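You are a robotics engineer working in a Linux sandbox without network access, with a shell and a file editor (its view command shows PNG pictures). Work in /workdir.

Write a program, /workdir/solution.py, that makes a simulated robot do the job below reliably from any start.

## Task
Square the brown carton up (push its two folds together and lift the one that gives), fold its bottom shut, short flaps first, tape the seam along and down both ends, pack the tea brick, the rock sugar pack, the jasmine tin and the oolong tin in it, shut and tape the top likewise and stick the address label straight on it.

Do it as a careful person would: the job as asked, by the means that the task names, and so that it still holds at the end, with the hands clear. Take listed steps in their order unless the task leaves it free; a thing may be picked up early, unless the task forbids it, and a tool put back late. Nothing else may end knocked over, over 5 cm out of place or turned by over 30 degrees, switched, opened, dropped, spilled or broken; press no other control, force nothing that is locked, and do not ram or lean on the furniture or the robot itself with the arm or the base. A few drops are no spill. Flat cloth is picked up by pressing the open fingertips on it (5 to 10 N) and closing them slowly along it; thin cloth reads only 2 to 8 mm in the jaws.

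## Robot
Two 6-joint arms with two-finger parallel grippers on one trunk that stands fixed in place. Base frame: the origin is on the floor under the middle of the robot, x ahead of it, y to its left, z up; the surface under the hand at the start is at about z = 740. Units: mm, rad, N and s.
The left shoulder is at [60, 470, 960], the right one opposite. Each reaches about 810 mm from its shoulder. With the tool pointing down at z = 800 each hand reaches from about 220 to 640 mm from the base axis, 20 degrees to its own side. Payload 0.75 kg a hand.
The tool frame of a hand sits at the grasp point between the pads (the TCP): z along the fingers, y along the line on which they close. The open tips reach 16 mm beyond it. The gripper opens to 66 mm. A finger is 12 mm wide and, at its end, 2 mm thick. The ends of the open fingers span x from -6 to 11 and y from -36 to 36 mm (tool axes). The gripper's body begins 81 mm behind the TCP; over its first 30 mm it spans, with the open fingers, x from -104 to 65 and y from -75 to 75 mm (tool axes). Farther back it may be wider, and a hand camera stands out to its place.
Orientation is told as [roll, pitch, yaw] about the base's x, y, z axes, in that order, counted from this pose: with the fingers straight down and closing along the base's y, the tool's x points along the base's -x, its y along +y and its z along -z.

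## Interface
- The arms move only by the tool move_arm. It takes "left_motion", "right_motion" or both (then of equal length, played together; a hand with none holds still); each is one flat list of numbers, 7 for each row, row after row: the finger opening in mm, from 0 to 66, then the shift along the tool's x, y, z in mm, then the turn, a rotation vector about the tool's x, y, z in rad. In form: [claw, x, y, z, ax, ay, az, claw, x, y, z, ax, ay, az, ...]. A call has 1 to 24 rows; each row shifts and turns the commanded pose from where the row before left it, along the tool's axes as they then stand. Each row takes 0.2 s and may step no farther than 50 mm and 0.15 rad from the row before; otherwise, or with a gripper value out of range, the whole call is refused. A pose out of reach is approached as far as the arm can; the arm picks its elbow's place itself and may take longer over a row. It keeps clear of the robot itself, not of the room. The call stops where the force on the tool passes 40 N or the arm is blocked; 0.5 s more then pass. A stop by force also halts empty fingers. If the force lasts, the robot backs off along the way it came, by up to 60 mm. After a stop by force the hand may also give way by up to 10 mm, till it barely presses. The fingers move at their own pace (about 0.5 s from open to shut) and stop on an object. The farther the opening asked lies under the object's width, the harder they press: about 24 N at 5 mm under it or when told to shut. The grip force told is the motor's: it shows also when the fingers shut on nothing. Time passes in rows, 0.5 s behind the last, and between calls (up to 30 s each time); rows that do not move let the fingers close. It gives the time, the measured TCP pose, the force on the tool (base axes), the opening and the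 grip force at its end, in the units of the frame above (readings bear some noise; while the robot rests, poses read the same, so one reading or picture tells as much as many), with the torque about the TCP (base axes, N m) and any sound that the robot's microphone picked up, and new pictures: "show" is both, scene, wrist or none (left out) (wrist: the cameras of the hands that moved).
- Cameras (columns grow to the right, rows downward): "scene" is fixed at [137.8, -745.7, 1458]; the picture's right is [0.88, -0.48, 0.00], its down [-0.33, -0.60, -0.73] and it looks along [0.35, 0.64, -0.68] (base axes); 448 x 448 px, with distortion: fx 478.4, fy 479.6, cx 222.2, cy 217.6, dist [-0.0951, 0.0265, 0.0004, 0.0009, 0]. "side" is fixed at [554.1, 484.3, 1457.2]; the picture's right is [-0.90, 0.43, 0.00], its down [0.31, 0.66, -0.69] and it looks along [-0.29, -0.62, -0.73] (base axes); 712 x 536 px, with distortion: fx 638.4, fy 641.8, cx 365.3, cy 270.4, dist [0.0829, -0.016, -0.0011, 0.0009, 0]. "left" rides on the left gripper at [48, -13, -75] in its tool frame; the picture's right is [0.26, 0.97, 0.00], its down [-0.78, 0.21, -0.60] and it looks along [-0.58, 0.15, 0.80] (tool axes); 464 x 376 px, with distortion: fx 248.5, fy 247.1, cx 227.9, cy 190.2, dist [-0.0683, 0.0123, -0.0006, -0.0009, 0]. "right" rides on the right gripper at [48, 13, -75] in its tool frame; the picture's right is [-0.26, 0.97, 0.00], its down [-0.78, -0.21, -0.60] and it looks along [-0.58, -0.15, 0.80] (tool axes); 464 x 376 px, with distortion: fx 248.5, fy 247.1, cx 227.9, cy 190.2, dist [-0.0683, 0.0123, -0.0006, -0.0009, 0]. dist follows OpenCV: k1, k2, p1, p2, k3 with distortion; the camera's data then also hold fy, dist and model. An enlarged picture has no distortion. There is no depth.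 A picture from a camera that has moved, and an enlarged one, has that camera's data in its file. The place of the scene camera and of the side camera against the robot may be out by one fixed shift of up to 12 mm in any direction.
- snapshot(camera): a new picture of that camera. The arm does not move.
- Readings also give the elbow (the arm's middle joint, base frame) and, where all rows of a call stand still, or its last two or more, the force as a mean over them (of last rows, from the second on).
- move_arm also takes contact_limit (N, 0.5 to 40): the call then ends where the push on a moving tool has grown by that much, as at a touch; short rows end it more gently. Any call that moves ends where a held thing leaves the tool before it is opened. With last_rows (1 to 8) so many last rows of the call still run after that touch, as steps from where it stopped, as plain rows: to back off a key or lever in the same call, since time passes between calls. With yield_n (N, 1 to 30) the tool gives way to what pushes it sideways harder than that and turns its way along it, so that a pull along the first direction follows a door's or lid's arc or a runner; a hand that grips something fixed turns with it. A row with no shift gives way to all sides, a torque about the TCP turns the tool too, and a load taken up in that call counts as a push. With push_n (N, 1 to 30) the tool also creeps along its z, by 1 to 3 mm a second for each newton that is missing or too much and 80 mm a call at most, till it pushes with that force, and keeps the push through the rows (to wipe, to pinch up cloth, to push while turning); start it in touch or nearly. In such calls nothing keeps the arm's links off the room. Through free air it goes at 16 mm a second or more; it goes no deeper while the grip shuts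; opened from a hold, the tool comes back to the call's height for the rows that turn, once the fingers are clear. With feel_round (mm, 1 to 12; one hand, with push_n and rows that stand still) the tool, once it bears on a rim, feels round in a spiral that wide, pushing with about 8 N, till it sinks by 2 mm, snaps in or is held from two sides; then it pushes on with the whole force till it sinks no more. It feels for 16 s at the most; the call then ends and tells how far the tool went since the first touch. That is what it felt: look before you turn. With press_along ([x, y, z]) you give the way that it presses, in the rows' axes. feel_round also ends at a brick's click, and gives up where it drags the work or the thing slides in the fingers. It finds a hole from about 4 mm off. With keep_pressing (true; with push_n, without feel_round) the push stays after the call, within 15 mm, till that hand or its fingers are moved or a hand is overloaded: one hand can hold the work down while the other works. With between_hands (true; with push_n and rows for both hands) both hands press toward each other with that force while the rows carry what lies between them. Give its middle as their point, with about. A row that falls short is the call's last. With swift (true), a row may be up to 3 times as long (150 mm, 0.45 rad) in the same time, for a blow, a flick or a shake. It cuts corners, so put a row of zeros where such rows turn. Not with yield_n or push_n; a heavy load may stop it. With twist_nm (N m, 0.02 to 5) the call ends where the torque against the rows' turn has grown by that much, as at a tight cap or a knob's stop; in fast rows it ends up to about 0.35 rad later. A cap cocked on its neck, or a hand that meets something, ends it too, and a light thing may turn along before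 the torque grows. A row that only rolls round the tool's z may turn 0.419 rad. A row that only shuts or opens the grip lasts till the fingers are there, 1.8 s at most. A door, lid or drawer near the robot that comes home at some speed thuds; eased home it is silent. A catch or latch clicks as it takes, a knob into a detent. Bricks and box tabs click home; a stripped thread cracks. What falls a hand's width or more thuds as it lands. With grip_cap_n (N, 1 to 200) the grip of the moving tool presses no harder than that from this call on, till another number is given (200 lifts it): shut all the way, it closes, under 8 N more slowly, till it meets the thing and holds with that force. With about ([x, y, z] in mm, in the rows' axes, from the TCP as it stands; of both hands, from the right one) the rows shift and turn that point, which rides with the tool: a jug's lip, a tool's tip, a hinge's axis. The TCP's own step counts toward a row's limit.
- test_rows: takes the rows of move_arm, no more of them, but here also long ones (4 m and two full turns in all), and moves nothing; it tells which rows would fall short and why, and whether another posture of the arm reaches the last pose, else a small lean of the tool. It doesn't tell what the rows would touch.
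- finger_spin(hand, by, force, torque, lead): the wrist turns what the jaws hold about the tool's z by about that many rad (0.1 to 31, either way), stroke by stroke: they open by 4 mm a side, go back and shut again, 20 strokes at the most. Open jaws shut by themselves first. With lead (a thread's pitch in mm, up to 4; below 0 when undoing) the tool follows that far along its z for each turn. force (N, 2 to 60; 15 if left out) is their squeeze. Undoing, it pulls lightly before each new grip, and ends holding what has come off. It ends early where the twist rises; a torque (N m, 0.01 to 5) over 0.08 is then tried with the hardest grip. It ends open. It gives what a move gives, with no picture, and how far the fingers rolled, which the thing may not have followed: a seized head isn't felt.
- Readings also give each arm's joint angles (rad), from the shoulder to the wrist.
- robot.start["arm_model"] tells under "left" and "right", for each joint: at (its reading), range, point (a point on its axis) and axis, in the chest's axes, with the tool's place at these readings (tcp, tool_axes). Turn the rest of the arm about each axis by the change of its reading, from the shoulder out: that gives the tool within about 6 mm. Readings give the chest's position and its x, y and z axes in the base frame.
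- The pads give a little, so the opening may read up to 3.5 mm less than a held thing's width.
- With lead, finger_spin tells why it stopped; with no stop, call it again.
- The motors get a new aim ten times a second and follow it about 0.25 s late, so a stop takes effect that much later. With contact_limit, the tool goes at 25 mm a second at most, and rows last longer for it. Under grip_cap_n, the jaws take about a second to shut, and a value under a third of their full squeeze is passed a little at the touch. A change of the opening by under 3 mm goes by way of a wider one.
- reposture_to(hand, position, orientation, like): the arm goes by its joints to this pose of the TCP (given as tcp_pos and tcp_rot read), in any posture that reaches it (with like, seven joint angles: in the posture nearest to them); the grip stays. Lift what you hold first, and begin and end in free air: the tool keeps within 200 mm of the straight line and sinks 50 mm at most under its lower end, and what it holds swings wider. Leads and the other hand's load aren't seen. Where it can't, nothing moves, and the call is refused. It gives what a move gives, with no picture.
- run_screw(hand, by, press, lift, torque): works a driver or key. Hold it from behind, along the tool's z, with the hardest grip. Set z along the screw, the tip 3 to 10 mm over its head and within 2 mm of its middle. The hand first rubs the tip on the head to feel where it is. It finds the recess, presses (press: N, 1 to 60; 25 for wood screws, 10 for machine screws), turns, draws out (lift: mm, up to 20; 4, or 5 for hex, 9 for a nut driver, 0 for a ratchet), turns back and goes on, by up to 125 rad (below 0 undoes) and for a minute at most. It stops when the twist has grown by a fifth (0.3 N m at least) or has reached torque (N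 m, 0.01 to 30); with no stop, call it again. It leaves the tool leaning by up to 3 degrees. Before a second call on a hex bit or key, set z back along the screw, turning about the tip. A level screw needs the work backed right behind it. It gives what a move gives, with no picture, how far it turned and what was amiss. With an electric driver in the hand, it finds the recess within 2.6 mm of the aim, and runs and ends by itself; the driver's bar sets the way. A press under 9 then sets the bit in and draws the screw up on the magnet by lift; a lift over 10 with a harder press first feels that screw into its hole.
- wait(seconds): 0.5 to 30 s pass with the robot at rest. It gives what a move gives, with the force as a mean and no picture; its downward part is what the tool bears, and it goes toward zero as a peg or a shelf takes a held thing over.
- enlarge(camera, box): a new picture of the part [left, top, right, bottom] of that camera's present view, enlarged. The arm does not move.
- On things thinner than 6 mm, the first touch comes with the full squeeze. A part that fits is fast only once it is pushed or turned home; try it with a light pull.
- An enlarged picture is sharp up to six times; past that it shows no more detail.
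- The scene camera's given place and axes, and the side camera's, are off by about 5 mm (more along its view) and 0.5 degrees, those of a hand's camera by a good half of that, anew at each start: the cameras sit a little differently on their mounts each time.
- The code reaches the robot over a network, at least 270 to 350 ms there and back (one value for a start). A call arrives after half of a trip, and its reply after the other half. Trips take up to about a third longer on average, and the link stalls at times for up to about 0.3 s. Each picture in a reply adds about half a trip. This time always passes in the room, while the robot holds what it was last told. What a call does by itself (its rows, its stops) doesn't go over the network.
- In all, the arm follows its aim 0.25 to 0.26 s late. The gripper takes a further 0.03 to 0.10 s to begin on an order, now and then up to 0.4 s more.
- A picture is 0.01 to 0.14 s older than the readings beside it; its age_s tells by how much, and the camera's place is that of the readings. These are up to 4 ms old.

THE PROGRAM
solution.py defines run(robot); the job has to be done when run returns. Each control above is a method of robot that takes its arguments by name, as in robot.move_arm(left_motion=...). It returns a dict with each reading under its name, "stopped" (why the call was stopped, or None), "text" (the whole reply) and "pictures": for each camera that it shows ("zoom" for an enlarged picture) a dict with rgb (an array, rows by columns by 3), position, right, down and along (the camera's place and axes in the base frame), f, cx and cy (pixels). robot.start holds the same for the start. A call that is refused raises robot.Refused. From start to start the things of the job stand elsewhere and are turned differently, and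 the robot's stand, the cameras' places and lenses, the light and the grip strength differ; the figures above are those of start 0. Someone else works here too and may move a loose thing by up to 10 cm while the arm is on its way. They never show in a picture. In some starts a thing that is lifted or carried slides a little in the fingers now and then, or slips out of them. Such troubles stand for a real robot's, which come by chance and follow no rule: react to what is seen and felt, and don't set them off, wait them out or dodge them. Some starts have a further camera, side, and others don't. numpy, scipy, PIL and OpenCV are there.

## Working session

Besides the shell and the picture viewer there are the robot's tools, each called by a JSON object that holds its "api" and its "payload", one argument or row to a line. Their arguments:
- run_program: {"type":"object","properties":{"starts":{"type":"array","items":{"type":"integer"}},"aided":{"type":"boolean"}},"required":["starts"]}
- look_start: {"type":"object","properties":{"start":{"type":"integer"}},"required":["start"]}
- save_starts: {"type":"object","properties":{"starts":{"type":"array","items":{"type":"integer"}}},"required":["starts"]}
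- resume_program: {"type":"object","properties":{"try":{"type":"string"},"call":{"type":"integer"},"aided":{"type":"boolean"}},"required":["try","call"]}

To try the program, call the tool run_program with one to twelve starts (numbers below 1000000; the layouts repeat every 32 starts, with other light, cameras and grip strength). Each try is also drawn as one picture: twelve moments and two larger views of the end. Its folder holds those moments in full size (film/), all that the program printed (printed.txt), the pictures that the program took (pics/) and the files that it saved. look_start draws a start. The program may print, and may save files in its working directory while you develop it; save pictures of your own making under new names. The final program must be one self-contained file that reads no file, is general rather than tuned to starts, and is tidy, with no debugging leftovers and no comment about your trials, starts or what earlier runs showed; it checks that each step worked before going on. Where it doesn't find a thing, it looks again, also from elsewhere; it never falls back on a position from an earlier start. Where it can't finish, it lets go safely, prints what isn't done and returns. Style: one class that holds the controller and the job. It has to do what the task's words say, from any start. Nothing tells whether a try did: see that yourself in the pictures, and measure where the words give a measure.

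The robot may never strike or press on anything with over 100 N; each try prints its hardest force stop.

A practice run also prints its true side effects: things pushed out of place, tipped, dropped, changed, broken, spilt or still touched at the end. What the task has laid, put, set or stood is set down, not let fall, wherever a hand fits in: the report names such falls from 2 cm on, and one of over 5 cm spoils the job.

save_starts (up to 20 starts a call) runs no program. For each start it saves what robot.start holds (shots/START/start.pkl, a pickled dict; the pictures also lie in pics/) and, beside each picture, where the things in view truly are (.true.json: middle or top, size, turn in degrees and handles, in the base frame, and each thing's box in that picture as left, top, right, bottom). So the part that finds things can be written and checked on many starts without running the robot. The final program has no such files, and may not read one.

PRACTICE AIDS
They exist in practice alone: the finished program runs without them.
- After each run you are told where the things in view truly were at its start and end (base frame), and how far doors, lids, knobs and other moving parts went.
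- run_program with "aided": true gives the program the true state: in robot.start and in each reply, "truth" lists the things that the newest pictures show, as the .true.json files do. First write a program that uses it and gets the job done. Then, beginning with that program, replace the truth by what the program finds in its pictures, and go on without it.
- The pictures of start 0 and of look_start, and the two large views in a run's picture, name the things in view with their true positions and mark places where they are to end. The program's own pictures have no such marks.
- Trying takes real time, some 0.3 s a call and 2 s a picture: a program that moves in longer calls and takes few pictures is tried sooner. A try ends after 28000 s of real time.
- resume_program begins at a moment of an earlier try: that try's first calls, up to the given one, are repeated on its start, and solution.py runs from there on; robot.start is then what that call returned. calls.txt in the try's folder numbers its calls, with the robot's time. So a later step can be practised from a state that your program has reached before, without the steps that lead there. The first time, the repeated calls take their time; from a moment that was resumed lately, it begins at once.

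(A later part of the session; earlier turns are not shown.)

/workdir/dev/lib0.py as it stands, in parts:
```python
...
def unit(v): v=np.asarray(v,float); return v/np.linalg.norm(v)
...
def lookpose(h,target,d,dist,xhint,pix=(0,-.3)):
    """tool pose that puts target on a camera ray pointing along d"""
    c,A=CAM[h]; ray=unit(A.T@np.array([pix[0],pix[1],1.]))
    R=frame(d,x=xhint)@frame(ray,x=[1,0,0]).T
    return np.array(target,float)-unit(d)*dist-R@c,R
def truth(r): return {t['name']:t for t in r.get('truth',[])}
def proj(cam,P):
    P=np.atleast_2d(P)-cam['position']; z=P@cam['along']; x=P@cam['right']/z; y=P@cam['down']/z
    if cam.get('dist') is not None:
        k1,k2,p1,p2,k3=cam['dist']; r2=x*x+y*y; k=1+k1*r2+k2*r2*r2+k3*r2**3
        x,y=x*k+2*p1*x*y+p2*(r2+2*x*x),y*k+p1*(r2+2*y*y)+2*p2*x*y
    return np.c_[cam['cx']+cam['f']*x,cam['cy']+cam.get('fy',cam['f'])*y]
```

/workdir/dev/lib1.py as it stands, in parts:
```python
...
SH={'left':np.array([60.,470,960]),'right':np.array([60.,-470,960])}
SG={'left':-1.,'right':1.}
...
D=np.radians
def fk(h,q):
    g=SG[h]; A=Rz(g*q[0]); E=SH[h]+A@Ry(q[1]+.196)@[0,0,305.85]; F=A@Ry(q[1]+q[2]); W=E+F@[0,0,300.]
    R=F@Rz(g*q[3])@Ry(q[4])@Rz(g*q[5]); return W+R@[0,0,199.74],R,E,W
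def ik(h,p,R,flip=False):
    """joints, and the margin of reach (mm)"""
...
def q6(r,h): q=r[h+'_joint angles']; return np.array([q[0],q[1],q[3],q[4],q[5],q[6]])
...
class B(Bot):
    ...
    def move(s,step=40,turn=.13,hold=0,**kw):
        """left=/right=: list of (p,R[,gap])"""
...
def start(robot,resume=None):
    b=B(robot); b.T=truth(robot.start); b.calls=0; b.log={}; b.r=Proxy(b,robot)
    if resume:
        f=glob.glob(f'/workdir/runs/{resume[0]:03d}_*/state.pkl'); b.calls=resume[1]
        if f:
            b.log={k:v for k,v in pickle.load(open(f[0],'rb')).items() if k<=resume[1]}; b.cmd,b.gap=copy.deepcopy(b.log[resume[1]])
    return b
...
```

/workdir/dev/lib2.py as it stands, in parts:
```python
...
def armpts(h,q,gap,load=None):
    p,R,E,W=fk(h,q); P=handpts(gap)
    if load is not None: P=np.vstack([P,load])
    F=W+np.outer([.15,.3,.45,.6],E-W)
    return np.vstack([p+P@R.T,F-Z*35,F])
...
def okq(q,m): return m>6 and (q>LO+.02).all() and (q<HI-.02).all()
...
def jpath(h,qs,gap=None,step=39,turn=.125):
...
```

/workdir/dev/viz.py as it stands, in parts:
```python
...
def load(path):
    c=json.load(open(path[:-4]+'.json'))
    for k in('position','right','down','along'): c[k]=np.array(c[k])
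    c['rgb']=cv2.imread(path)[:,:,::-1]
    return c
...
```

{"api": "run_program", "payload": {
  "starts": [6,14,16],
  "aided": true
}}

```text
start 6: the program crashed; ended at 0 s after 1 calls; force stops 0; side effects: none; picture: runs/056_start6/film.png
truly, at the start (base frame, mm): brown carton middle [470.0, -190.0, 742.0], turned -90.0 degrees; tea brick middle [483.0, 78.0, 753.0], turned -19.0 degrees; brown carton inside top [425.0, -190.0, 823.0], turned -90.0 degrees; rock sugar pack middle [505.0, 182.0, 758.0], turned 134.0 degrees; jasmine tin middle [384.0, 47.0, 760.0], turned -167.0 degrees; oolong tin middle [351.0, 136.0, 760.0], turned 47.0 degrees; address label middle [633.0, 60.0, 815.0], turned -90.0 degrees; brown carton left bottom flap middle [383.0, -160.0, 748.0], turned to 0.0 degrees (shut 90.0, open 0.0); brown carton front bottom flap middle [379.0, -190.0, 742.0], turned to 0.0 degrees (shut 90.0, open 0.0); brown carton left wall middle [470.0, -160.0, 748.0], turned to 2.0 degrees (shut 90.0, open 0.0); brown carton back bottom flap middle [379.0, -350.0, 751.0], turned to 0.0 degrees (shut 90.0, open 0.0); label feeder middle [666.0, 60.0, 777.0], turned -90.0 degrees; brown carton right bottom flap middle [383.0, -380.0, 745.0], turned to -0.0 degrees (shut 90.0, open 0.0); brown carton left top flap middle [557.0, -160.0, 748.0], turned to 0.0 degrees (shut 90.0, open 0.0); brown carton back wall middle [470.0, -350.0, 751.0], turned to 178.0 degrees (shut 90.0, open 0.0); brown carton front top flap middle [561.0, -190.0, 742.0], turned to 0.0 degrees (shut 90.0, open 0.0)
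truly, at the end (base frame, mm): brown carton middle [470.0, -190.0, 742.0], turned -90.0 degrees; tea brick middle [483.0, 78.0, 753.0], turned -19.0 degrees; brown carton inside top [425.0, -190.0, 823.0], turned -90.0 degrees; rock sugar pack middle [505.0, 182.0, 758.0], turned 134.0 degrees; jasmine tin middle [384.0, 47.0, 760.0], turned -167.0 degrees; oolong tin middle [351.0, 136.0, 760.0], turned 47.0 degrees; address label middle [633.0, 60.0, 815.0], turned -90.0 degrees; brown carton left bottom flap middle [383.0, -160.0, 748.0], turned to 0.0 degrees (shut 90.0, open 0.0); brown carton front bottom flap middle [379.0, -190.0, 742.0], turned to 0.0 degrees (shut 90.0, open 0.0); brown carton left wall middle [470.0, -160.0, 748.0], turned to 2.0 degrees (shut 90.0, open 0.0); brown carton back bottom flap middle [379.0, -350.0, 751.0], turned to 0.0 degrees (shut 90.0, open 0.0); label feeder middle [666.0, 60.0, 777.0], turned -90.0 degrees; brown carton right bottom flap middle [383.0, -380.0, 745.0], turned to -0.0 degrees (shut 90.0, open 0.0); brown carton left top flap middle [557.0, -160.0, 748.0], turned to 0.0 degrees (shut 90.0, open 0.0); brown carton back wall middle [470.0, -350.0, 751.0], turned to 178.0 degrees (shut 90.0, open 0.0); brown carton front top flap middle [561.0, -190.0, 742.0], turned to 0.0 degrees (shut 90.0, open 0.0)
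truly, parts that move: brown carton left bottom flap turns from 90 (shut) to 0 (open) degrees: 0 at the start, 0 to 0 on the way, 0 at the end; brown carton front bottom flap turns from 90 (shut) to 0 (open) degrees: 0 at the start, 0 to 0 on the way, 0 at the end; brown carton left wall turns from 90 (shut) to 0 (open) degrees: 2 at the start, 2 to 2 on the way, 2 at the end; brown carton back bottom flap turns from 90 (shut) to 0 (open) degrees: 0 at the start, 0 to 0 on the way, 0 at the end; brown carton right bottom flap turns from 90 (shut) to 0 (open) degrees: -0 at the start, -0 to -0 on the way, -0 at the end; brown carton left top flap turns from 90 (shut) to 0 (open) degrees: 0 at the start, 0 to 0 on the way, 0 at the end; brown carton back wall turns from 90 (shut) to 0 (open) degrees: 178 at the start, 178 to 178 on the way, 178 at the end; brown carton front top flap turns from 90 (shut) to 0 (open) degrees: 0 at the start, 0 to 0 on the way, 0 at the end
Traceback (most recent call last):
  File "solution.py", line 12, in run
    go(o,*park[o]); Q=[]
    ~~^^^^^^^^^^^^
  File "solution.py", line 10, in go
    repost(b,h,p,R,flip)
    ~~~~~~^^^^^^^^^^^^^^
  File "/workdir/dev/lib2.py", line 59, in repost
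    b.last=b.r.reposture_to(hand=h,position=[float(v) for v in p],orientation=[float(v) for v in torpy(R)],like=[float(v) for v in(q[0],q[1],0,*q[2:])]); b.cmd[h]=(np.array(p,float),R)
           ~~~~~~~~~~~~~~~~^^^^^^^^^^^^^^^^^^^^^^^^^^^^^^^^^^^^^^^^^^^^^^^^^^^^^^^^^^^^^^^^^^^^^^^^^^^^^^^^^^^^^^^^^^^^^^^^^^^^^^^^^^^^^^^^^^^^^^^^^^^^^
  File "/workdir/dev/lib1.py", line 116, in f
    r=getattr(s.robot,k)(**a)
Refused: it found no way there; nothing moved

start 14: the program crashed; ended at 0 s after 1 calls; force stops 0; side effects: none; picture: runs/056_start14/film.png
truly, at the start (base frame, mm): brown carton middle [420.0, -190.0, 742.0], turned -90.0 degrees; tea brick middle [423.0, -9.0, 753.0], turned -104.0 degrees; brown carton inside top [375.0, -190.0, 823.0], turned -90.0 degrees; rock sugar pack middle [457.0, 124.0, 758.0], turned -18.0 degrees; jasmine tin middle [320.0, 5.0, 760.0], turned -80.0 degrees; oolong tin middle [329.0, 166.0, 760.0], turned -129.0 degrees; address label middle [583.0, 60.0, 815.0], turned -90.0 degrees; brown carton back wall middle [420.0, -350.0, 751.0], turned to 178.0 degrees (shut 90.0, open 0.0); brown carton back top flap middle [511.0, -350.0, 751.0], turned to 0.0 degrees (shut 90.0, open 0.0); brown carton right wall middle [420.0, -380.0, 745.0], turned to 2.0 degrees (shut 90.0, open 0.0); brown carton left wall middle [420.0, -160.0, 748.0], turned to 2.0 degrees (shut 90.0, open 0.0); brown carton front top flap middle [511.0, -190.0, 742.0], turned to 0.0 degrees (shut 90.0, open 0.0); brown carton right top flap middle [507.0, -380.0, 745.0], turned to -0.0 degrees (shut 90.0, open 0.0); brown carton back bottom flap middle [329.0, -350.0, 751.0], turned to 0.0 degrees (shut 90.0, open 0.0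); brown carton left top flap middle [507.0, -160.0, 748.0], turned to 0.0 degrees (shut 90.0, open 0.0); brown carton right bottom flap middle [333.0, -380.0, 745.0], turned to -0.0 degrees (shut 90.0, open 0.0)
truly, at the end (base frame, mm): brown carton middle [420.0, -190.0, 742.0], turned -90.0 degrees; tea brick middle [423.0, -9.0, 753.0], turned -104.0 degrees; brown carton inside top [375.0, -190.0, 823.0], turned -90.0 degrees; rock sugar pack middle [457.0, 124.0, 758.0], turned -18.0 degrees; jasmine tin middle [320.0, 5.0, 760.0], turned -80.0 degrees; oolong tin middle [329.0, 166.0, 760.0], turned -129.0 degrees; address label middle [583.0, 60.0, 815.0], turned -90.0 degrees; brown carton back wall middle [420.0, -350.0, 751.0], turned to 178.0 degrees (shut 90.0, open 0.0); brown carton back top flap middle [511.0, -350.0, 751.0], turned to 0.0 degrees (shut 90.0, open 0.0); brown carton right wall middle [420.0, -380.0, 745.0], turned to 2.0 degrees (shut 90.0, open 0.0); brown carton left wall middle [420.0, -160.0, 748.0], turned to 2.0 degrees (shut 90.0, open 0.0); brown carton right top flap middle [507.0, -380.0, 745.0], turned to -0.0 degrees (shut 90.0, open 0.0); brown carton front top flap middle [511.0, -190.0, 742.0], turned to 0.0 degrees (shut 90.0, open 0.0); brown carton back bottom flap middle [329.0, -350.0, 751.0], turned to 0.0 degrees (shut 90.0, open 0.0); brown carton left top flap middle [507.0, -160.0, 748.0], turned to 0.0 degrees (shut 90.0, open 0.0); brown carton right bottom flap middle [333.0, -380.0, 745.0], turned to -0.0 degrees (shut 90.0, open 0.0)
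truly, parts that move: brown carton back wall turns from 90 (shut) to 0 (open) degrees: 178 at the start, 178 to 178 on the way, 178 at the end; brown carton back top flap turns from 90 (shut) to 0 (open) degrees: 0 at the start, 0 to 0 on the way, 0 at the end; brown carton right wall turns from 90 (shut) to 0 (open) degrees: 2 at the start, 2 to 2 on the way, 2 at the end; brown carton left wall turns from 90 (shut) to 0 (open) degrees: 2 at the start, 2 to 2 on the way, 2 at the end; brown carton front top flap turns from 90 (shut) to 0 (open) degrees: 0 at the start, 0 to 0 on the way, 0 at the end; brown carton right top flap turns from 90 (shut) to 0 (open) degrees: -0 at the start, -0 to -0 on the way, -0 at the end; brown carton back bottom flap turns from 90 (shut) to 0 (open) degrees: 0 at the start, 0 to 0 on the way, 0 at the end; brown carton left top flap turns from 90 (shut) to 0 (open) degrees: 0 at the start, 0 to 0 on the way, 0 at the end
Traceback (most recent call last):
  File "solution.py", line 12, in run
    go(o,*park[o]); Q=[]
    ~~^^^^^^^^^^^^
  File "solution.py", line 10, in go
    repost(b,h,p,R,flip)
    ~~~~~~^^^^^^^^^^^^^^
  File "/workdir/dev/lib2.py", line 59, in repost
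    b.last=b.r.reposture_to(hand=h,position=[float(v) for v in p],orientation=[float(v) for v in torpy(R)],like=[float(v) for v in(q[0],q[1],0,*q[2:])]); b.cmd[h]=(np.array(p,float),R)
           ~~~~~~~~~~~~~~~~^^^^^^^^^^^^^^^^^^^^^^^^^^^^^^^^^^^^^^^^^^^^^^^^^^^^^^^^^^^^^^^^^^^^^^^^^^^^^^^^^^^^^^^^^^^^^^^^^^^^^^^^^^^^^^^^^^^^^^^^^^^^^
  File "/workdir/dev/lib1.py", line 116, in f
    r=getattr(s.robot,k)(**a)
Refused: it found no way there; nothing moved

start 16: the program crashed; ended at 0 s after 1 calls; force stops 0; side effects: none; picture: runs/056_start16/film.png
truly, at the start (base frame, mm): brown carton middle [421.0, -119.0, 742.0], turned -72.0 degrees; tea brick middle [494.0, 77.0, 753.0], turned 1.0 degrees; brown carton inside top [378.0, -133.0, 823.0], turned -72.0 degrees; rock sugar pack middle [440.0, 230.0, 758.0], turned -89.0 degrees; jasmine tin middle [387.0, 59.0, 760.0], turned 147.0 degrees; oolong tin middle [320.0, 281.0, 760.0], turned -87.0 degrees; address label middle [644.0, 178.0, 815.0], turned -69.0 degrees; brown carton left bottom flap middle [328.0, -117.0, 748.0], turned to 0.0 degrees (shut 90.0, open 0.0); brown carton left wall middle [411.0, -90.0, 748.0], turned to 2.0 degrees (shut 90.0, open 0.0); brown carton front bottom flap middle [334.0, -147.0, 742.0], turned to 0.0 degrees (shut 90.0, open 0.0); brown carton left top flap middle [495.0, -64.0, 748.0], turned to 0.0 degrees (shut 90.0, open 0.0); brown carton front top flap middle [508.0, -91.0, 742.0], turned to 0.0 degrees (shut 90.0, open 0.0); brown carton back bottom flap middle [382.0, -299.0, 751.0], turned to 0.0 degrees (shut 90.0, open 0.0); brown carton back wall middle [469.0, -271.0, 751.0], turned to 178.0 degrees (shut 90.0, open 0.0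); brown carton right bottom flap middle [395.0, -327.0, 745.0], turned to -0.0 degrees (shut 90.0, open 0.0); brown carton right wall middle [478.0, -300.0, 745.0], turned to 2.0 degrees (shut 90.0, open 0.0)
truly, at the end (base frame, mm): brown carton middle [421.0, -119.0, 742.0], turned -72.0 degrees; tea brick middle [494.0, 77.0, 753.0], turned 1.0 degrees; brown carton inside top [378.0, -133.0, 823.0], turned -72.0 degrees; rock sugar pack middle [440.0, 230.0, 758.0], turned -89.0 degrees; jasmine tin middle [387.0, 59.0, 760.0], turned 147.0 degrees; oolong tin middle [320.0, 281.0, 760.0], turned -87.0 degrees; address label middle [644.0, 178.0, 815.0], turned -69.0 degrees; brown carton left bottom flap middle [328.0, -117.0, 748.0], turned to 0.0 degrees (shut 90.0, open 0.0); brown carton left wall middle [411.0, -90.0, 748.0], turned to 2.0 degrees (shut 90.0, open 0.0); brown carton front bottom flap middle [334.0, -147.0, 742.0], turned to 0.0 degrees (shut 90.0, open 0.0); brown carton left top flap middle [495.0, -64.0, 748.0], turned to 0.0 degrees (shut 90.0, open 0.0); brown carton front top flap middle [508.0, -91.0, 742.0], turned to 0.0 degrees (shut 90.0, open 0.0); brown carton back bottom flap middle [382.0, -299.0, 751.0], turned to 0.0 degrees (shut 90.0, open 0.0); brown carton back wall middle [469.0, -271.0, 751.0], turned to 178.0 degrees (shut 90.0, open 0.0); brown carton right bottom flap middle [395.0, -327.0, 745.0], turned to -0.0 degrees (shut 90.0, open 0.0); brown carton right wall middle [478.0, -300.0, 745.0], turned to 2.0 degrees (shut 90.0, open 0.0)
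truly, parts that move: brown carton left bottom flap turns from 90 (shut) to 0 (open) degrees: 0 at the start, 0 to 0 on the way, 0 at the end; brown carton left wall turns from 90 (shut) to 0 (open) degrees: 2 at the start, 2 to 2 on the way, 2 at the end; brown carton front bottom flap turns from 90 (shut) to 0 (open) degrees: 0 at the start, 0 to 0 on the way, 0 at the end; brown carton left top flap turns from 90 (shut) to 0 (open) degrees: 0 at the start, 0 to 0 on the way, 0 at the end; brown carton front top flap turns from 90 (shut) to 0 (open) degrees: 0 at the start, 0 to 0 on the way, 0 at the end; brown carton back bottom flap turns from 90 (shut) to 0 (open) degrees: 0 at the start, 0 to 0 on the way, 0 at the end; brown carton back wall turns from 90 (shut) to 0 (open) degrees: 178 at the start, 178 to 178 on the way, 178 at the end; brown carton right bottom flap turns from 90 (shut) to 0 (open) degrees: -0 at the start, -0 to -0 on the way, -0 at the end
Traceback (most recent call last):
  File "solution.py", line 12, in run
    go(o,*park[o]); Q=[]
    ~~^^^^^^^^^^^^
  File "solution.py", line 10, in go
    repost(b,h,p,R,flip)
    ~~~~~~^^^^^^^^^^^^^^
  File "/workdir/dev/lib2.py", line 59, in repost
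    b.last=b.r.reposture_to(hand=h,position=[float(v) for v in p],orientation=[float(v) for v in torpy(R)],like=[float(v) for v in(q[0],q[1],0,*q[2:])]); b.cmd[h]=(np.array(p,float),R)
           ~~~~~~~~~~~~~~~~^^^^^^^^^^^^^^^^^^^^^^^^^^^^^^^^^^^^^^^^^^^^^^^^^^^^^^^^^^^^^^^^^^^^^^^^^^^^^^^^^^^^^^^^^^^^^^^^^^^^^^^^^^^^^^^^^^^^^^^^^^^^^
  File "/workdir/dev/lib1.py", line 116, in f
    r=getattr(s.robot,k)(**a)
Refused: it found no way there; nothing moved
```

```bash
cd /workdir && cat > dev/e1.py <<'E'
import sys; sys.path.insert(0,'/workdir/dev')
from lib2 import *
def safe(h,q):
    P=armpts(h,q,66); p,R,E,W=fk(h,q)
    return P[:,2].min()>890 and P[:,0].max()<530 and np.linalg.norm((W-SH[h])[:2])>200 and p[0]>170 and SG[h]*p[1]>-120 if h=='right' and 0 else (P[:,2].min()>890 and P[:,0].max()<540 and np.linalg.norm((W-SH[h])[:2])>200 and p[0]>170)
def free(h,a,b): return all(safe(h,a+(b-a)*t) for t in np.linspace(.1,.9,9))
def run(robot):
    b=start(robot); b.strict=False; T=truth(robot.start); rng=np.random.default_rng(1)
    t=T['brown carton']; y=D(t['yaw']); u=np.array([np.cos(y),np.sin(y),0]); v=np.cross(Z,u); c=np.array(t['centre'])+u*80
    C=np.array([c+u*i*190+v*j*130 for i in(-1,1) for j in(-1,1)])
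    park=np.array([0,-.2,1.6,0,1.3,0]); rec=[]
    def go(h,*qs): b.move(**{h:jpath(h,[b.q(h),*qs])})
    for h,o in(('right','left'),('left','right')):
        go(o,park); Q=[]
        for i in range(40000):
            d=unit([rng.normal(.3,.6),rng.normal(0,.8),-1]); dist=rng.uniform(260,520); xh=rng.normal(size=3)
            p,R=lookpose(h,c,d,dist,xh,pix=(0,-.15)); f=rng.random()<.3; q,m=ik(h,p,R,f)
            if not okq(q,m) or abs(q[4])<.3 or abs(q[5])>2.8 or abs(q[3])>2.8 or not safe(h,q): continue
            cp,A=CAM[h]; cam=dict(position=p+R@cp,right=R@A[0],down=R@A[1],along=R@A[2],f=248,cx=228,cy=190); uv=proj(cam,C)
            if (uv<5).any() or (uv>[460,370]).any(): continue
            Q.append((q,p,R,f))
            if len(Q)>150: break
        sel=[Q[0]]
        while len(sel)<14: sel.append(max(Q,key=lambda k:min(np.linalg.norm((k[0]-s[0])*[3,3,3,1,2,1]) for s in sel)))
        sel.sort(key=lambda k:(k[3],k[0][5]))
        up=np.array([.4,-.3,1.7,0,.4,0]); dn=up*[1,1,1,1,-1,1]
        for q,p,R,f in sel:
            q0=b.q(h)
            if q0[4]>0 and f: go(h,up,dn,q)
            elif free(h,q0,q): go(h,q)
            else: go(h,dn if f else up,q)
            r=b.r.wait(seconds=.5); L=r; r=b.r.snapshot(camera=h); rec.append((h,{k:x for k,x in L.items() if k.startswith(h)},r['pictures'][h],b.cmd[h]))
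        if b.q(h)[4]<0: go(h,dn,up)
    go('left',park)
    r=b.r.snapshot(camera='scene'); z=b.r.enlarge(camera='scene',box=[110,190,340,420])
    pickle.dump((rec,b.T,r['pictures'],z['pictures']),open('cal.pkl','wb')); print(len(rec))
E
cp dev/e1.py solution.py
```

```text
(no output)
```

{"api": "run_program", "payload": {
  "starts": [6],
  "aided": true
}}

```text
start 6: the program ran to its end; ended at 284 s after 112 calls; force stops 0; side effects: none; picture: runs/057_start6/film.png
truly, at the start (base frame, mm): brown carton middle [470.0, -190.0, 742.0], turned -90.0 degrees; tea brick middle [483.0, 78.0, 753.0], turned -19.0 degrees; brown carton inside top [425.0, -190.0, 823.0], turned -90.0 degrees; rock sugar pack middle [505.0, 182.0, 758.0], turned 134.0 degrees; jasmine tin middle [384.0, 47.0, 760.0], turned -167.0 degrees; oolong tin middle [351.0, 136.0, 760.0], turned 47.0 degrees; address label middle [633.0, 60.0, 815.0], turned -90.0 degrees; brown carton left bottom flap middle [383.0, -160.0, 748.0], turned to 0.0 degrees (shut 90.0, open 0.0); brown carton front bottom flap middle [379.0, -190.0, 742.0], turned to 0.0 degrees (shut 90.0, open 0.0); brown carton left wall middle [470.0, -160.0, 748.0], turned to 2.0 degrees (shut 90.0, open 0.0); brown carton back bottom flap middle [379.0, -350.0, 751.0], turned to 0.0 degrees (shut 90.0, open 0.0); label feeder middle [666.0, 60.0, 777.0], turned -90.0 degrees; brown carton right bottom flap middle [383.0, -380.0, 745.0], turned to -0.0 degrees (shut 90.0, open 0.0); brown carton left top flap middle [557.0, -160.0, 748.0], turned to 0.0 degrees (shut 90.0, open 0.0); brown carton back wall middle [470.0, -350.0, 751.0], turned to 178.0 degrees (shut 90.0, open 0.0);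 brown carton front top flap middle [561.0, -190.0, 742.0], turned to 0.0 degrees (shut 90.0, open 0.0)
truly, at the end (base frame, mm): brown carton middle [470.0, -190.0, 742.0], turned -90.0 degrees; tea brick middle [483.0, 78.0, 753.0], turned -19.0 degrees; brown carton inside top [425.0, -190.0, 823.0], turned -90.0 degrees; rock sugar pack middle [505.0, 182.0, 758.0], turned 134.0 degrees; jasmine tin middle [384.0, 47.0, 760.0], turned -167.0 degrees; oolong tin middle [351.0, 136.0, 760.0], turned 47.0 degrees; address label middle [633.0, 60.0, 815.0], turned -90.0 degrees; red tape gun middle [499.0, -591.0, 769.0], turned 10.0 degrees; brown carton right wall middle [470.0, -380.0, 745.0], turned to 2.0 degrees (shut 90.0, open 0.0); brown carton back wall middle [470.0, -350.0, 751.0], turned to 178.0 degrees (shut 90.0, open 0.0); brown carton right bottom flap middle [383.0, -380.0, 745.0], turned to -0.0 degrees (shut 90.0, open 0.0); brown carton back bottom flap middle [379.0, -350.0, 751.0], turned to 0.0 degrees (shut 90.0, open 0.0); brown carton right top flap middle [557.0, -380.0, 745.0], turned to -0.0 degrees (shut 90.0, open 0.0); brown carton back top flap middle [561.0, -350.0, 751.0], turned to 0.0 degrees (shut 90.0, open 0.0)
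truly, parts that move: brown carton left bottom flap turns from 90 (shut) to 0 (open) degrees: 0 at the start, 0 to 0 on the way, 0 at the end; brown carton front bottom flap turns from 90 (shut) to 0 (open) degrees: 0 at the start, 0 to 0 on the way, 0 at the end; brown carton left wall turns from 90 (shut) to 0 (open) degrees: 2 at the start, 2 to 2 on the way, 2 at the end; brown carton back bottom flap turns from 90 (shut) to 0 (open) degrees: 0 at the start, 0 to 0 on the way, 0 at the end; brown carton right bottom flap turns from 90 (shut) to 0 (open) degrees: -0 at the start, -0 to -0 on the way, -0 at the end; brown carton left top flap turns from 90 (shut) to 0 (open) degrees: 0 at the start, 0 to 0 on the way, 0 at the end; brown carton back wall turns from 90 (shut) to 0 (open) degrees: 178 at the start, 178 to 178 on the way, 178 at the end; brown carton front top flap turns from 90 (shut) to 0 (open) degrees: 0 at the start, 0 to 0 on the way, 0 at the end
REACH right [ 482.27 -291.47 1360.32] [ 0.4  -0.3   1.7  -3.14  0.06  3.14] 163
REACH right [ 482.27 -291.47 1360.32] [ 0.4  -0.3   1.7  -3.14  0.06  3.14] 163
REACH left [ 482.27  291.47 1360.32] [ 0.4  -0.3   1.7  -3.14  0.06  3.14] 163
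REACH left [ 482.27  291.47 1360.32] [ 0.4  -0.3   1.7  -3.14  0.06  3.14] 163
28
```

{"api": "run_program", "payload": {
  "starts": [14,16],
  "aided": true
}}

```text
start 14: the program ran to its end; ended at 304 s after 113 calls; force stops 0; side effects: none; picture: runs/058_start14/film.png
truly, at the start (base frame, mm): brown carton middle [420.0, -190.0, 742.0], turned -90.0 degrees; tea brick middle [423.0, -9.0, 753.0], turned -104.0 degrees; brown carton inside top [375.0, -190.0, 823.0], turned -90.0 degrees; rock sugar pack middle [457.0, 124.0, 758.0], turned -18.0 degrees; jasmine tin middle [320.0, 5.0, 760.0], turned -80.0 degrees; oolong tin middle [329.0, 166.0, 760.0], turned -129.0 degrees; address label middle [583.0, 60.0, 815.0], turned -90.0 degrees; brown carton back wall middle [420.0, -350.0, 751.0], turned to 178.0 degrees (shut 90.0, open 0.0); brown carton back top flap middle [511.0, -350.0, 751.0], turned to 0.0 degrees (shut 90.0, open 0.0); brown carton right wall middle [420.0, -380.0, 745.0], turned to 2.0 degrees (shut 90.0, open 0.0); brown carton left wall middle [420.0, -160.0, 748.0], turned to 2.0 degrees (shut 90.0, open 0.0); brown carton front top flap middle [511.0, -190.0, 742.0], turned to 0.0 degrees (shut 90.0, open 0.0); brown carton right top flap middle [507.0, -380.0, 745.0], turned to -0.0 degrees (shut 90.0, open 0.0); brown carton back bottom flap middle [329.0, -350.0, 751.0], turned to 0.0 degrees (shut 90.0, open 0.0); brown carton left top flap middle [507.0, -160.0, 748.0], turned to 0.0 degrees (shut 90.0, open 0.0); brown carton right bottom flap middle [333.0, -380.0, 745.0], turned to -0.0 degrees (shut 90.0, open 0.0)
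truly, at the end (base frame, mm): brown carton middle [420.0, -190.0, 742.0], turned -90.0 degrees; tea brick middle [423.0, -9.0, 753.0], turned -104.0 degrees; brown carton inside top [375.0, -190.0, 823.0], turned -90.0 degrees; rock sugar pack middle [457.0, 124.0, 758.0], turned -18.0 degrees; jasmine tin middle [320.0, 5.0, 760.0], turned -80.0 degrees; oolong tin middle [329.0, 166.0, 760.0], turned -129.0 degrees; address label middle [583.0, 60.0, 815.0], turned -90.0 degrees; red tape gun middle [449.0, -591.0, 769.0], turned 10.0 degrees; brown carton right wall middle [420.0, -380.0, 745.0], turned to 2.0 degrees (shut 90.0, open 0.0); brown carton back wall middle [420.0, -350.0, 751.0], turned to 178.0 degrees (shut 90.0, open 0.0); brown carton right top flap middle [507.0, -380.0, 745.0], turned to -0.0 degrees (shut 90.0, open 0.0); brown carton back top flap middle [511.0, -350.0, 751.0], turned to 0.0 degrees (shut 90.0, open 0.0); brown carton right bottom flap middle [333.0, -380.0, 745.0], turned to -0.0 degrees (shut 90.0, open 0.0); brown carton back bottom flap middle [329.0, -350.0, 751.0], turned to 0.0 degrees (shut 90.0, open 0.0)
truly, parts that move: brown carton back wall turns from 90 (shut) to 0 (open) degrees: 178 at the start, 178 to 178 on the way, 178 at the end; brown carton back top flap turns from 90 (shut) to 0 (open) degrees: 0 at the start, 0 to 0 on the way, 0 at the end; brown carton right wall turns from 90 (shut) to 0 (open) degrees: 2 at the start, 2 to 2 on the way, 2 at the end; brown carton left wall turns from 90 (shut) to 0 (open) degrees: 2 at the start, 2 to 2 on the way, 2 at the end; brown carton front top flap turns from 90 (shut) to 0 (open) degrees: 0 at the start, 0 to 0 on the way, 0 at the end; brown carton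 right top flap turns from 90 (shut) to 0 (open) degrees: -0 at the start, -0 to -0 on the way, -0 at the end; brown carton back bottom flap turns from 90 (shut) to 0 (open) degrees: 0 at the start, 0 to 0 on the way, 0 at the end; brown carton left top flap turns from 90 (shut) to 0 (open) degrees: 0 at the start, 0 to 0 on the way, 0 at the end
REACH right [ 482.27 -291.47 1360.32] [ 0.4  -0.3   1.7  -3.14  0.06  3.14] 163
REACH right [ 482.27 -291.47 1360.32] [ 0.4  -0.3   1.7  -3.14  0.06  3.14] 163
REACH left [ 482.27  291.47 1360.32] [ 0.4  -0.3   1.7  -3.14  0.06  3.14] 163
REACH left [ 482.27  291.47 1360.32] [ 0.4  -0.3   1.7  -3.14  0.06  3.14] 163
STOP  ["left hand out of reach, approached as far as the arm can: row 20 (row 20: the arm can't take that pose from this posture; short by 8.0 mm and 0.052 rad)"]
REACH left [ 467.4   430.93 1156.24] [ 0.06 -0.22  1.62 -3.06 -1.1   3.06] 147
28

start 16: the program ran to its end; ended at 303 s after 115 calls; force stops 0; side effects: none; picture: runs/058_start16/film.png
truly, at the start (base frame, mm): brown carton middle [421.0, -119.0, 742.0], turned -72.0 degrees; tea brick middle [494.0, 77.0, 753.0], turned 1.0 degrees; brown carton inside top [378.0, -133.0, 823.0], turned -72.0 degrees; rock sugar pack middle [440.0, 230.0, 758.0], turned -89.0 degrees; jasmine tin middle [387.0, 59.0, 760.0], turned 147.0 degrees; oolong tin middle [320.0, 281.0, 760.0], turned -87.0 degrees; address label middle [644.0, 178.0, 815.0], turned -69.0 degrees; brown carton left bottom flap middle [328.0, -117.0, 748.0], turned to 0.0 degrees (shut 90.0, open 0.0); brown carton left wall middle [411.0, -90.0, 748.0], turned to 2.0 degrees (shut 90.0, open 0.0); brown carton front bottom flap middle [334.0, -147.0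, 742.0], turned to 0.0 degrees (shut 90.0, open 0.0); brown carton left top flap middle [495.0, -64.0, 748.0], turned to 0.0 degrees (shut 90.0, open 0.0); brown carton front top flap middle [508.0, -91.0, 742.0], turned to 0.0 degrees (shut 90.0, open 0.0); brown carton back bottom flap middle [382.0, -299.0, 751.0], turned to 0.0 degrees (shut 90.0, open 0.0); brown carton back wall middle [469.0, -271.0, 751.0], turned to 178.0 degrees (shut 90.0, open 0.0); brown carton right bottom flap middle [395.0, -327.0, 745.0], turned to -0.0 degrees (shut 90.0, open 0.0); brown carton right wall middle [478.0, -300.0, 745.0], turned to 2.0 degrees (shut 90.0, open 0.0)
truly, at the end (base frame, mm): brown carton middle [421.0, -119.0, 742.0], turned -72.0 degrees; tea brick middle [494.0, 77.0, 753.0], turned 1.0 degrees; brown carton inside top [378.0, -133.0, 823.0], turned -72.0 degrees; rock sugar pack middle [440.0, 230.0, 758.0], turned -89.0 degrees; jasmine tin middle [387.0, 59.0, 760.0], turned 147.0 degrees; oolong tin middle [320.0, 281.0, 760.0], turned -87.0 degrees; address label middle [644.0, 178.0, 815.0], turned -69.0 degrees; red tape gun middle [539.0, -523.0, 769.0], turned 0.0 degrees; brown carton right bottom flap middle [395.0, -327.0, 745.0], turned to -0.0 degrees (shut 90.0, open 0.0); brown carton back bottom flap middle [382.0, -299.0, 751.0], turned to 0.0 degrees (shut 90.0, open 0.0); brown carton right wall middle [478.0, -300.0, 745.0], turned to 2.0 degrees (shut 90.0, open 0.0); brown carton back wall middle [469.0, -271.0, 751.0], turned to 178.0 degrees (shut 90.0, open 0.0)
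truly, parts that move: brown carton left bottom flap turns from 90 (shut) to 0 (open) degrees: 0 at the start, 0 to 0 on the way, 0 at the end; brown carton left wall turns from 90 (shut) to 0 (open) degrees: 2 at the start, 2 to 2 on the way, 2 at the end; brown carton front bottom flap turns from 90 (shut) to 0 (open) degrees: 0 at the start, 0 to 0 on the way, 0 at the end; brown carton left top flap turns from 90 (shut) to 0 (open) degrees: 0 at the start, 0 to 0 on the way, 0 at the end; brown carton front top flap turns from 90 (shut) to 0 (open) degrees: 0 at the start, 0 to 0 on the way, 0 at the end; brown carton back bottom flap turns from 90 (shut) to 0 (open) degrees: 0 at the start, 0 to 0 on the way, 0 at the end; brown carton back wall turns from 90 (shut) to 0 (open) degrees: 178 at the start, 178 to 178 on the way, 178 at the end; brown carton right bottom flap turns from 90 (shut) to 0 (open) degrees: -0 at the start, -0 to -0 on the way, -0 at the end
REACH right [ 482.27 -291.47 1360.32] [ 0.4  -0.3   1.7  -3.14  0.06  3.14] 163
REACH right [ 482.27 -291.47 1360.32] [ 0.4  -0.3   1.7  -3.14  0.06  3.14] 163
STOP  ["right hand out of reach, approached as far as the arm can: row 1 (row 1: the arm can't take that pose from this posture; short by 14.0 mm and 0.07 rad)"]
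REACH right [ 496.32 -304.36 1320.57] [ 0.36 -0.29  1.71 -3.13 -0.1   3.14] 165
REACH left [ 482.27  291.47 1360.32] [ 0.4  -0.3   1.7  -3.14  0.06  3.14] 163
REACH left [ 482.27  291.47 1360.32] [ 0.4  -0.3   1.7  -3.14  0.06  3.14] 163
28
```

```bash
cd /workdir && cat > tmp/ov.py <<'E'
import sys; sys.path.insert(0,'dev')
from lib2 import *
import cv2
rec,T,sc,z=pickle.load(open(sys.argv[1]+'/cal.pkl','rb'))
t=T['brown carton']; y=D(t['yaw']); u=np.array([np.cos(y),np.sin(y),0]); v=np.cross(Z,u); c=np.array(t['centre'])+u*80+Z*9
C=np.array([c+u*i*190+v*j*130 for i,j in((-1,-1),(-1,1),(1,1),(1,-1))])
ims=[]
for h,L,cam,cmd in rec[::2][:12]:
    im=cam['rgb'].copy(); P=np.vstack([np.linspace(C[i],C[(i+1)%4],10) for i in range(4)])
    cv2.polylines(im,[proj(cam,P).astype(np.int32)],True,(0,255,0),1); ims.append(im)
im=np.vstack([np.hstack(ims[i:i+4]) for i in range(0,12,4)])
cv2.imwrite('tmp/o.png',im[...,::-1]); cv2.imwrite('tmp/z.png',z['zoom']['rgb'][...,::-1]); print(z['zoom']['rgb'].shape,{k:v for k,v in z['zoom'].items() if k!='rgb'})
for h,L,cam,cmd in rec[::5]:
    q=q6(L,h); p,R=fk(h,q)[:2]; print((p-L[h+'_tcp_pos']).round(1),np.degrees(lg(R.T@rpy(L[h+'_tcp_rot']))), (np.array(cam['position'])-L[h+'_tcp_pos'])@rpy(L[h+'_tcp_rot']))
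E
python3 tmp/ov.py runs/057_start6
```

```text
(448, 448, 3) {'position': array([   -3.7, -1236.7,  2078.9]), 'right': array([ 0.92, -0.39,  0.  ]), 'down': array([-0.29, -0.68, -0.67]), 'along': array([ 0.26,  0.62, -0.74]), 'f': 1053.5, 'cx': 218.6, 'cy': 53.7, 'age_s': 0.066}
[ 0.3 -0.1 -0.3] [0.03 0.06 0.03] [ 47.88  13.06 -74.91]
[-0.1  0.4  0.2] [ 0.02 -0.16 -0.02] [ 48.31  13.12 -75.07]
[-0.1 -0.  -0.4] [0.01 0.   0.06] [ 47.96  13.25 -74.61]
[ 0.2  0.1 -0.7] [-0.02  0.07 -0.08] [ 49.06 -12.62 -74.71]
[ 0.2 -0.1 -0. ] [-0.01 -0.05  0.08] [ 48.24 -13.6  -74.97]
[ 0.5  0.2 -0.6] [-0.06  0.09 -0.12] [ 49.15 -12.93 -74.55]
```

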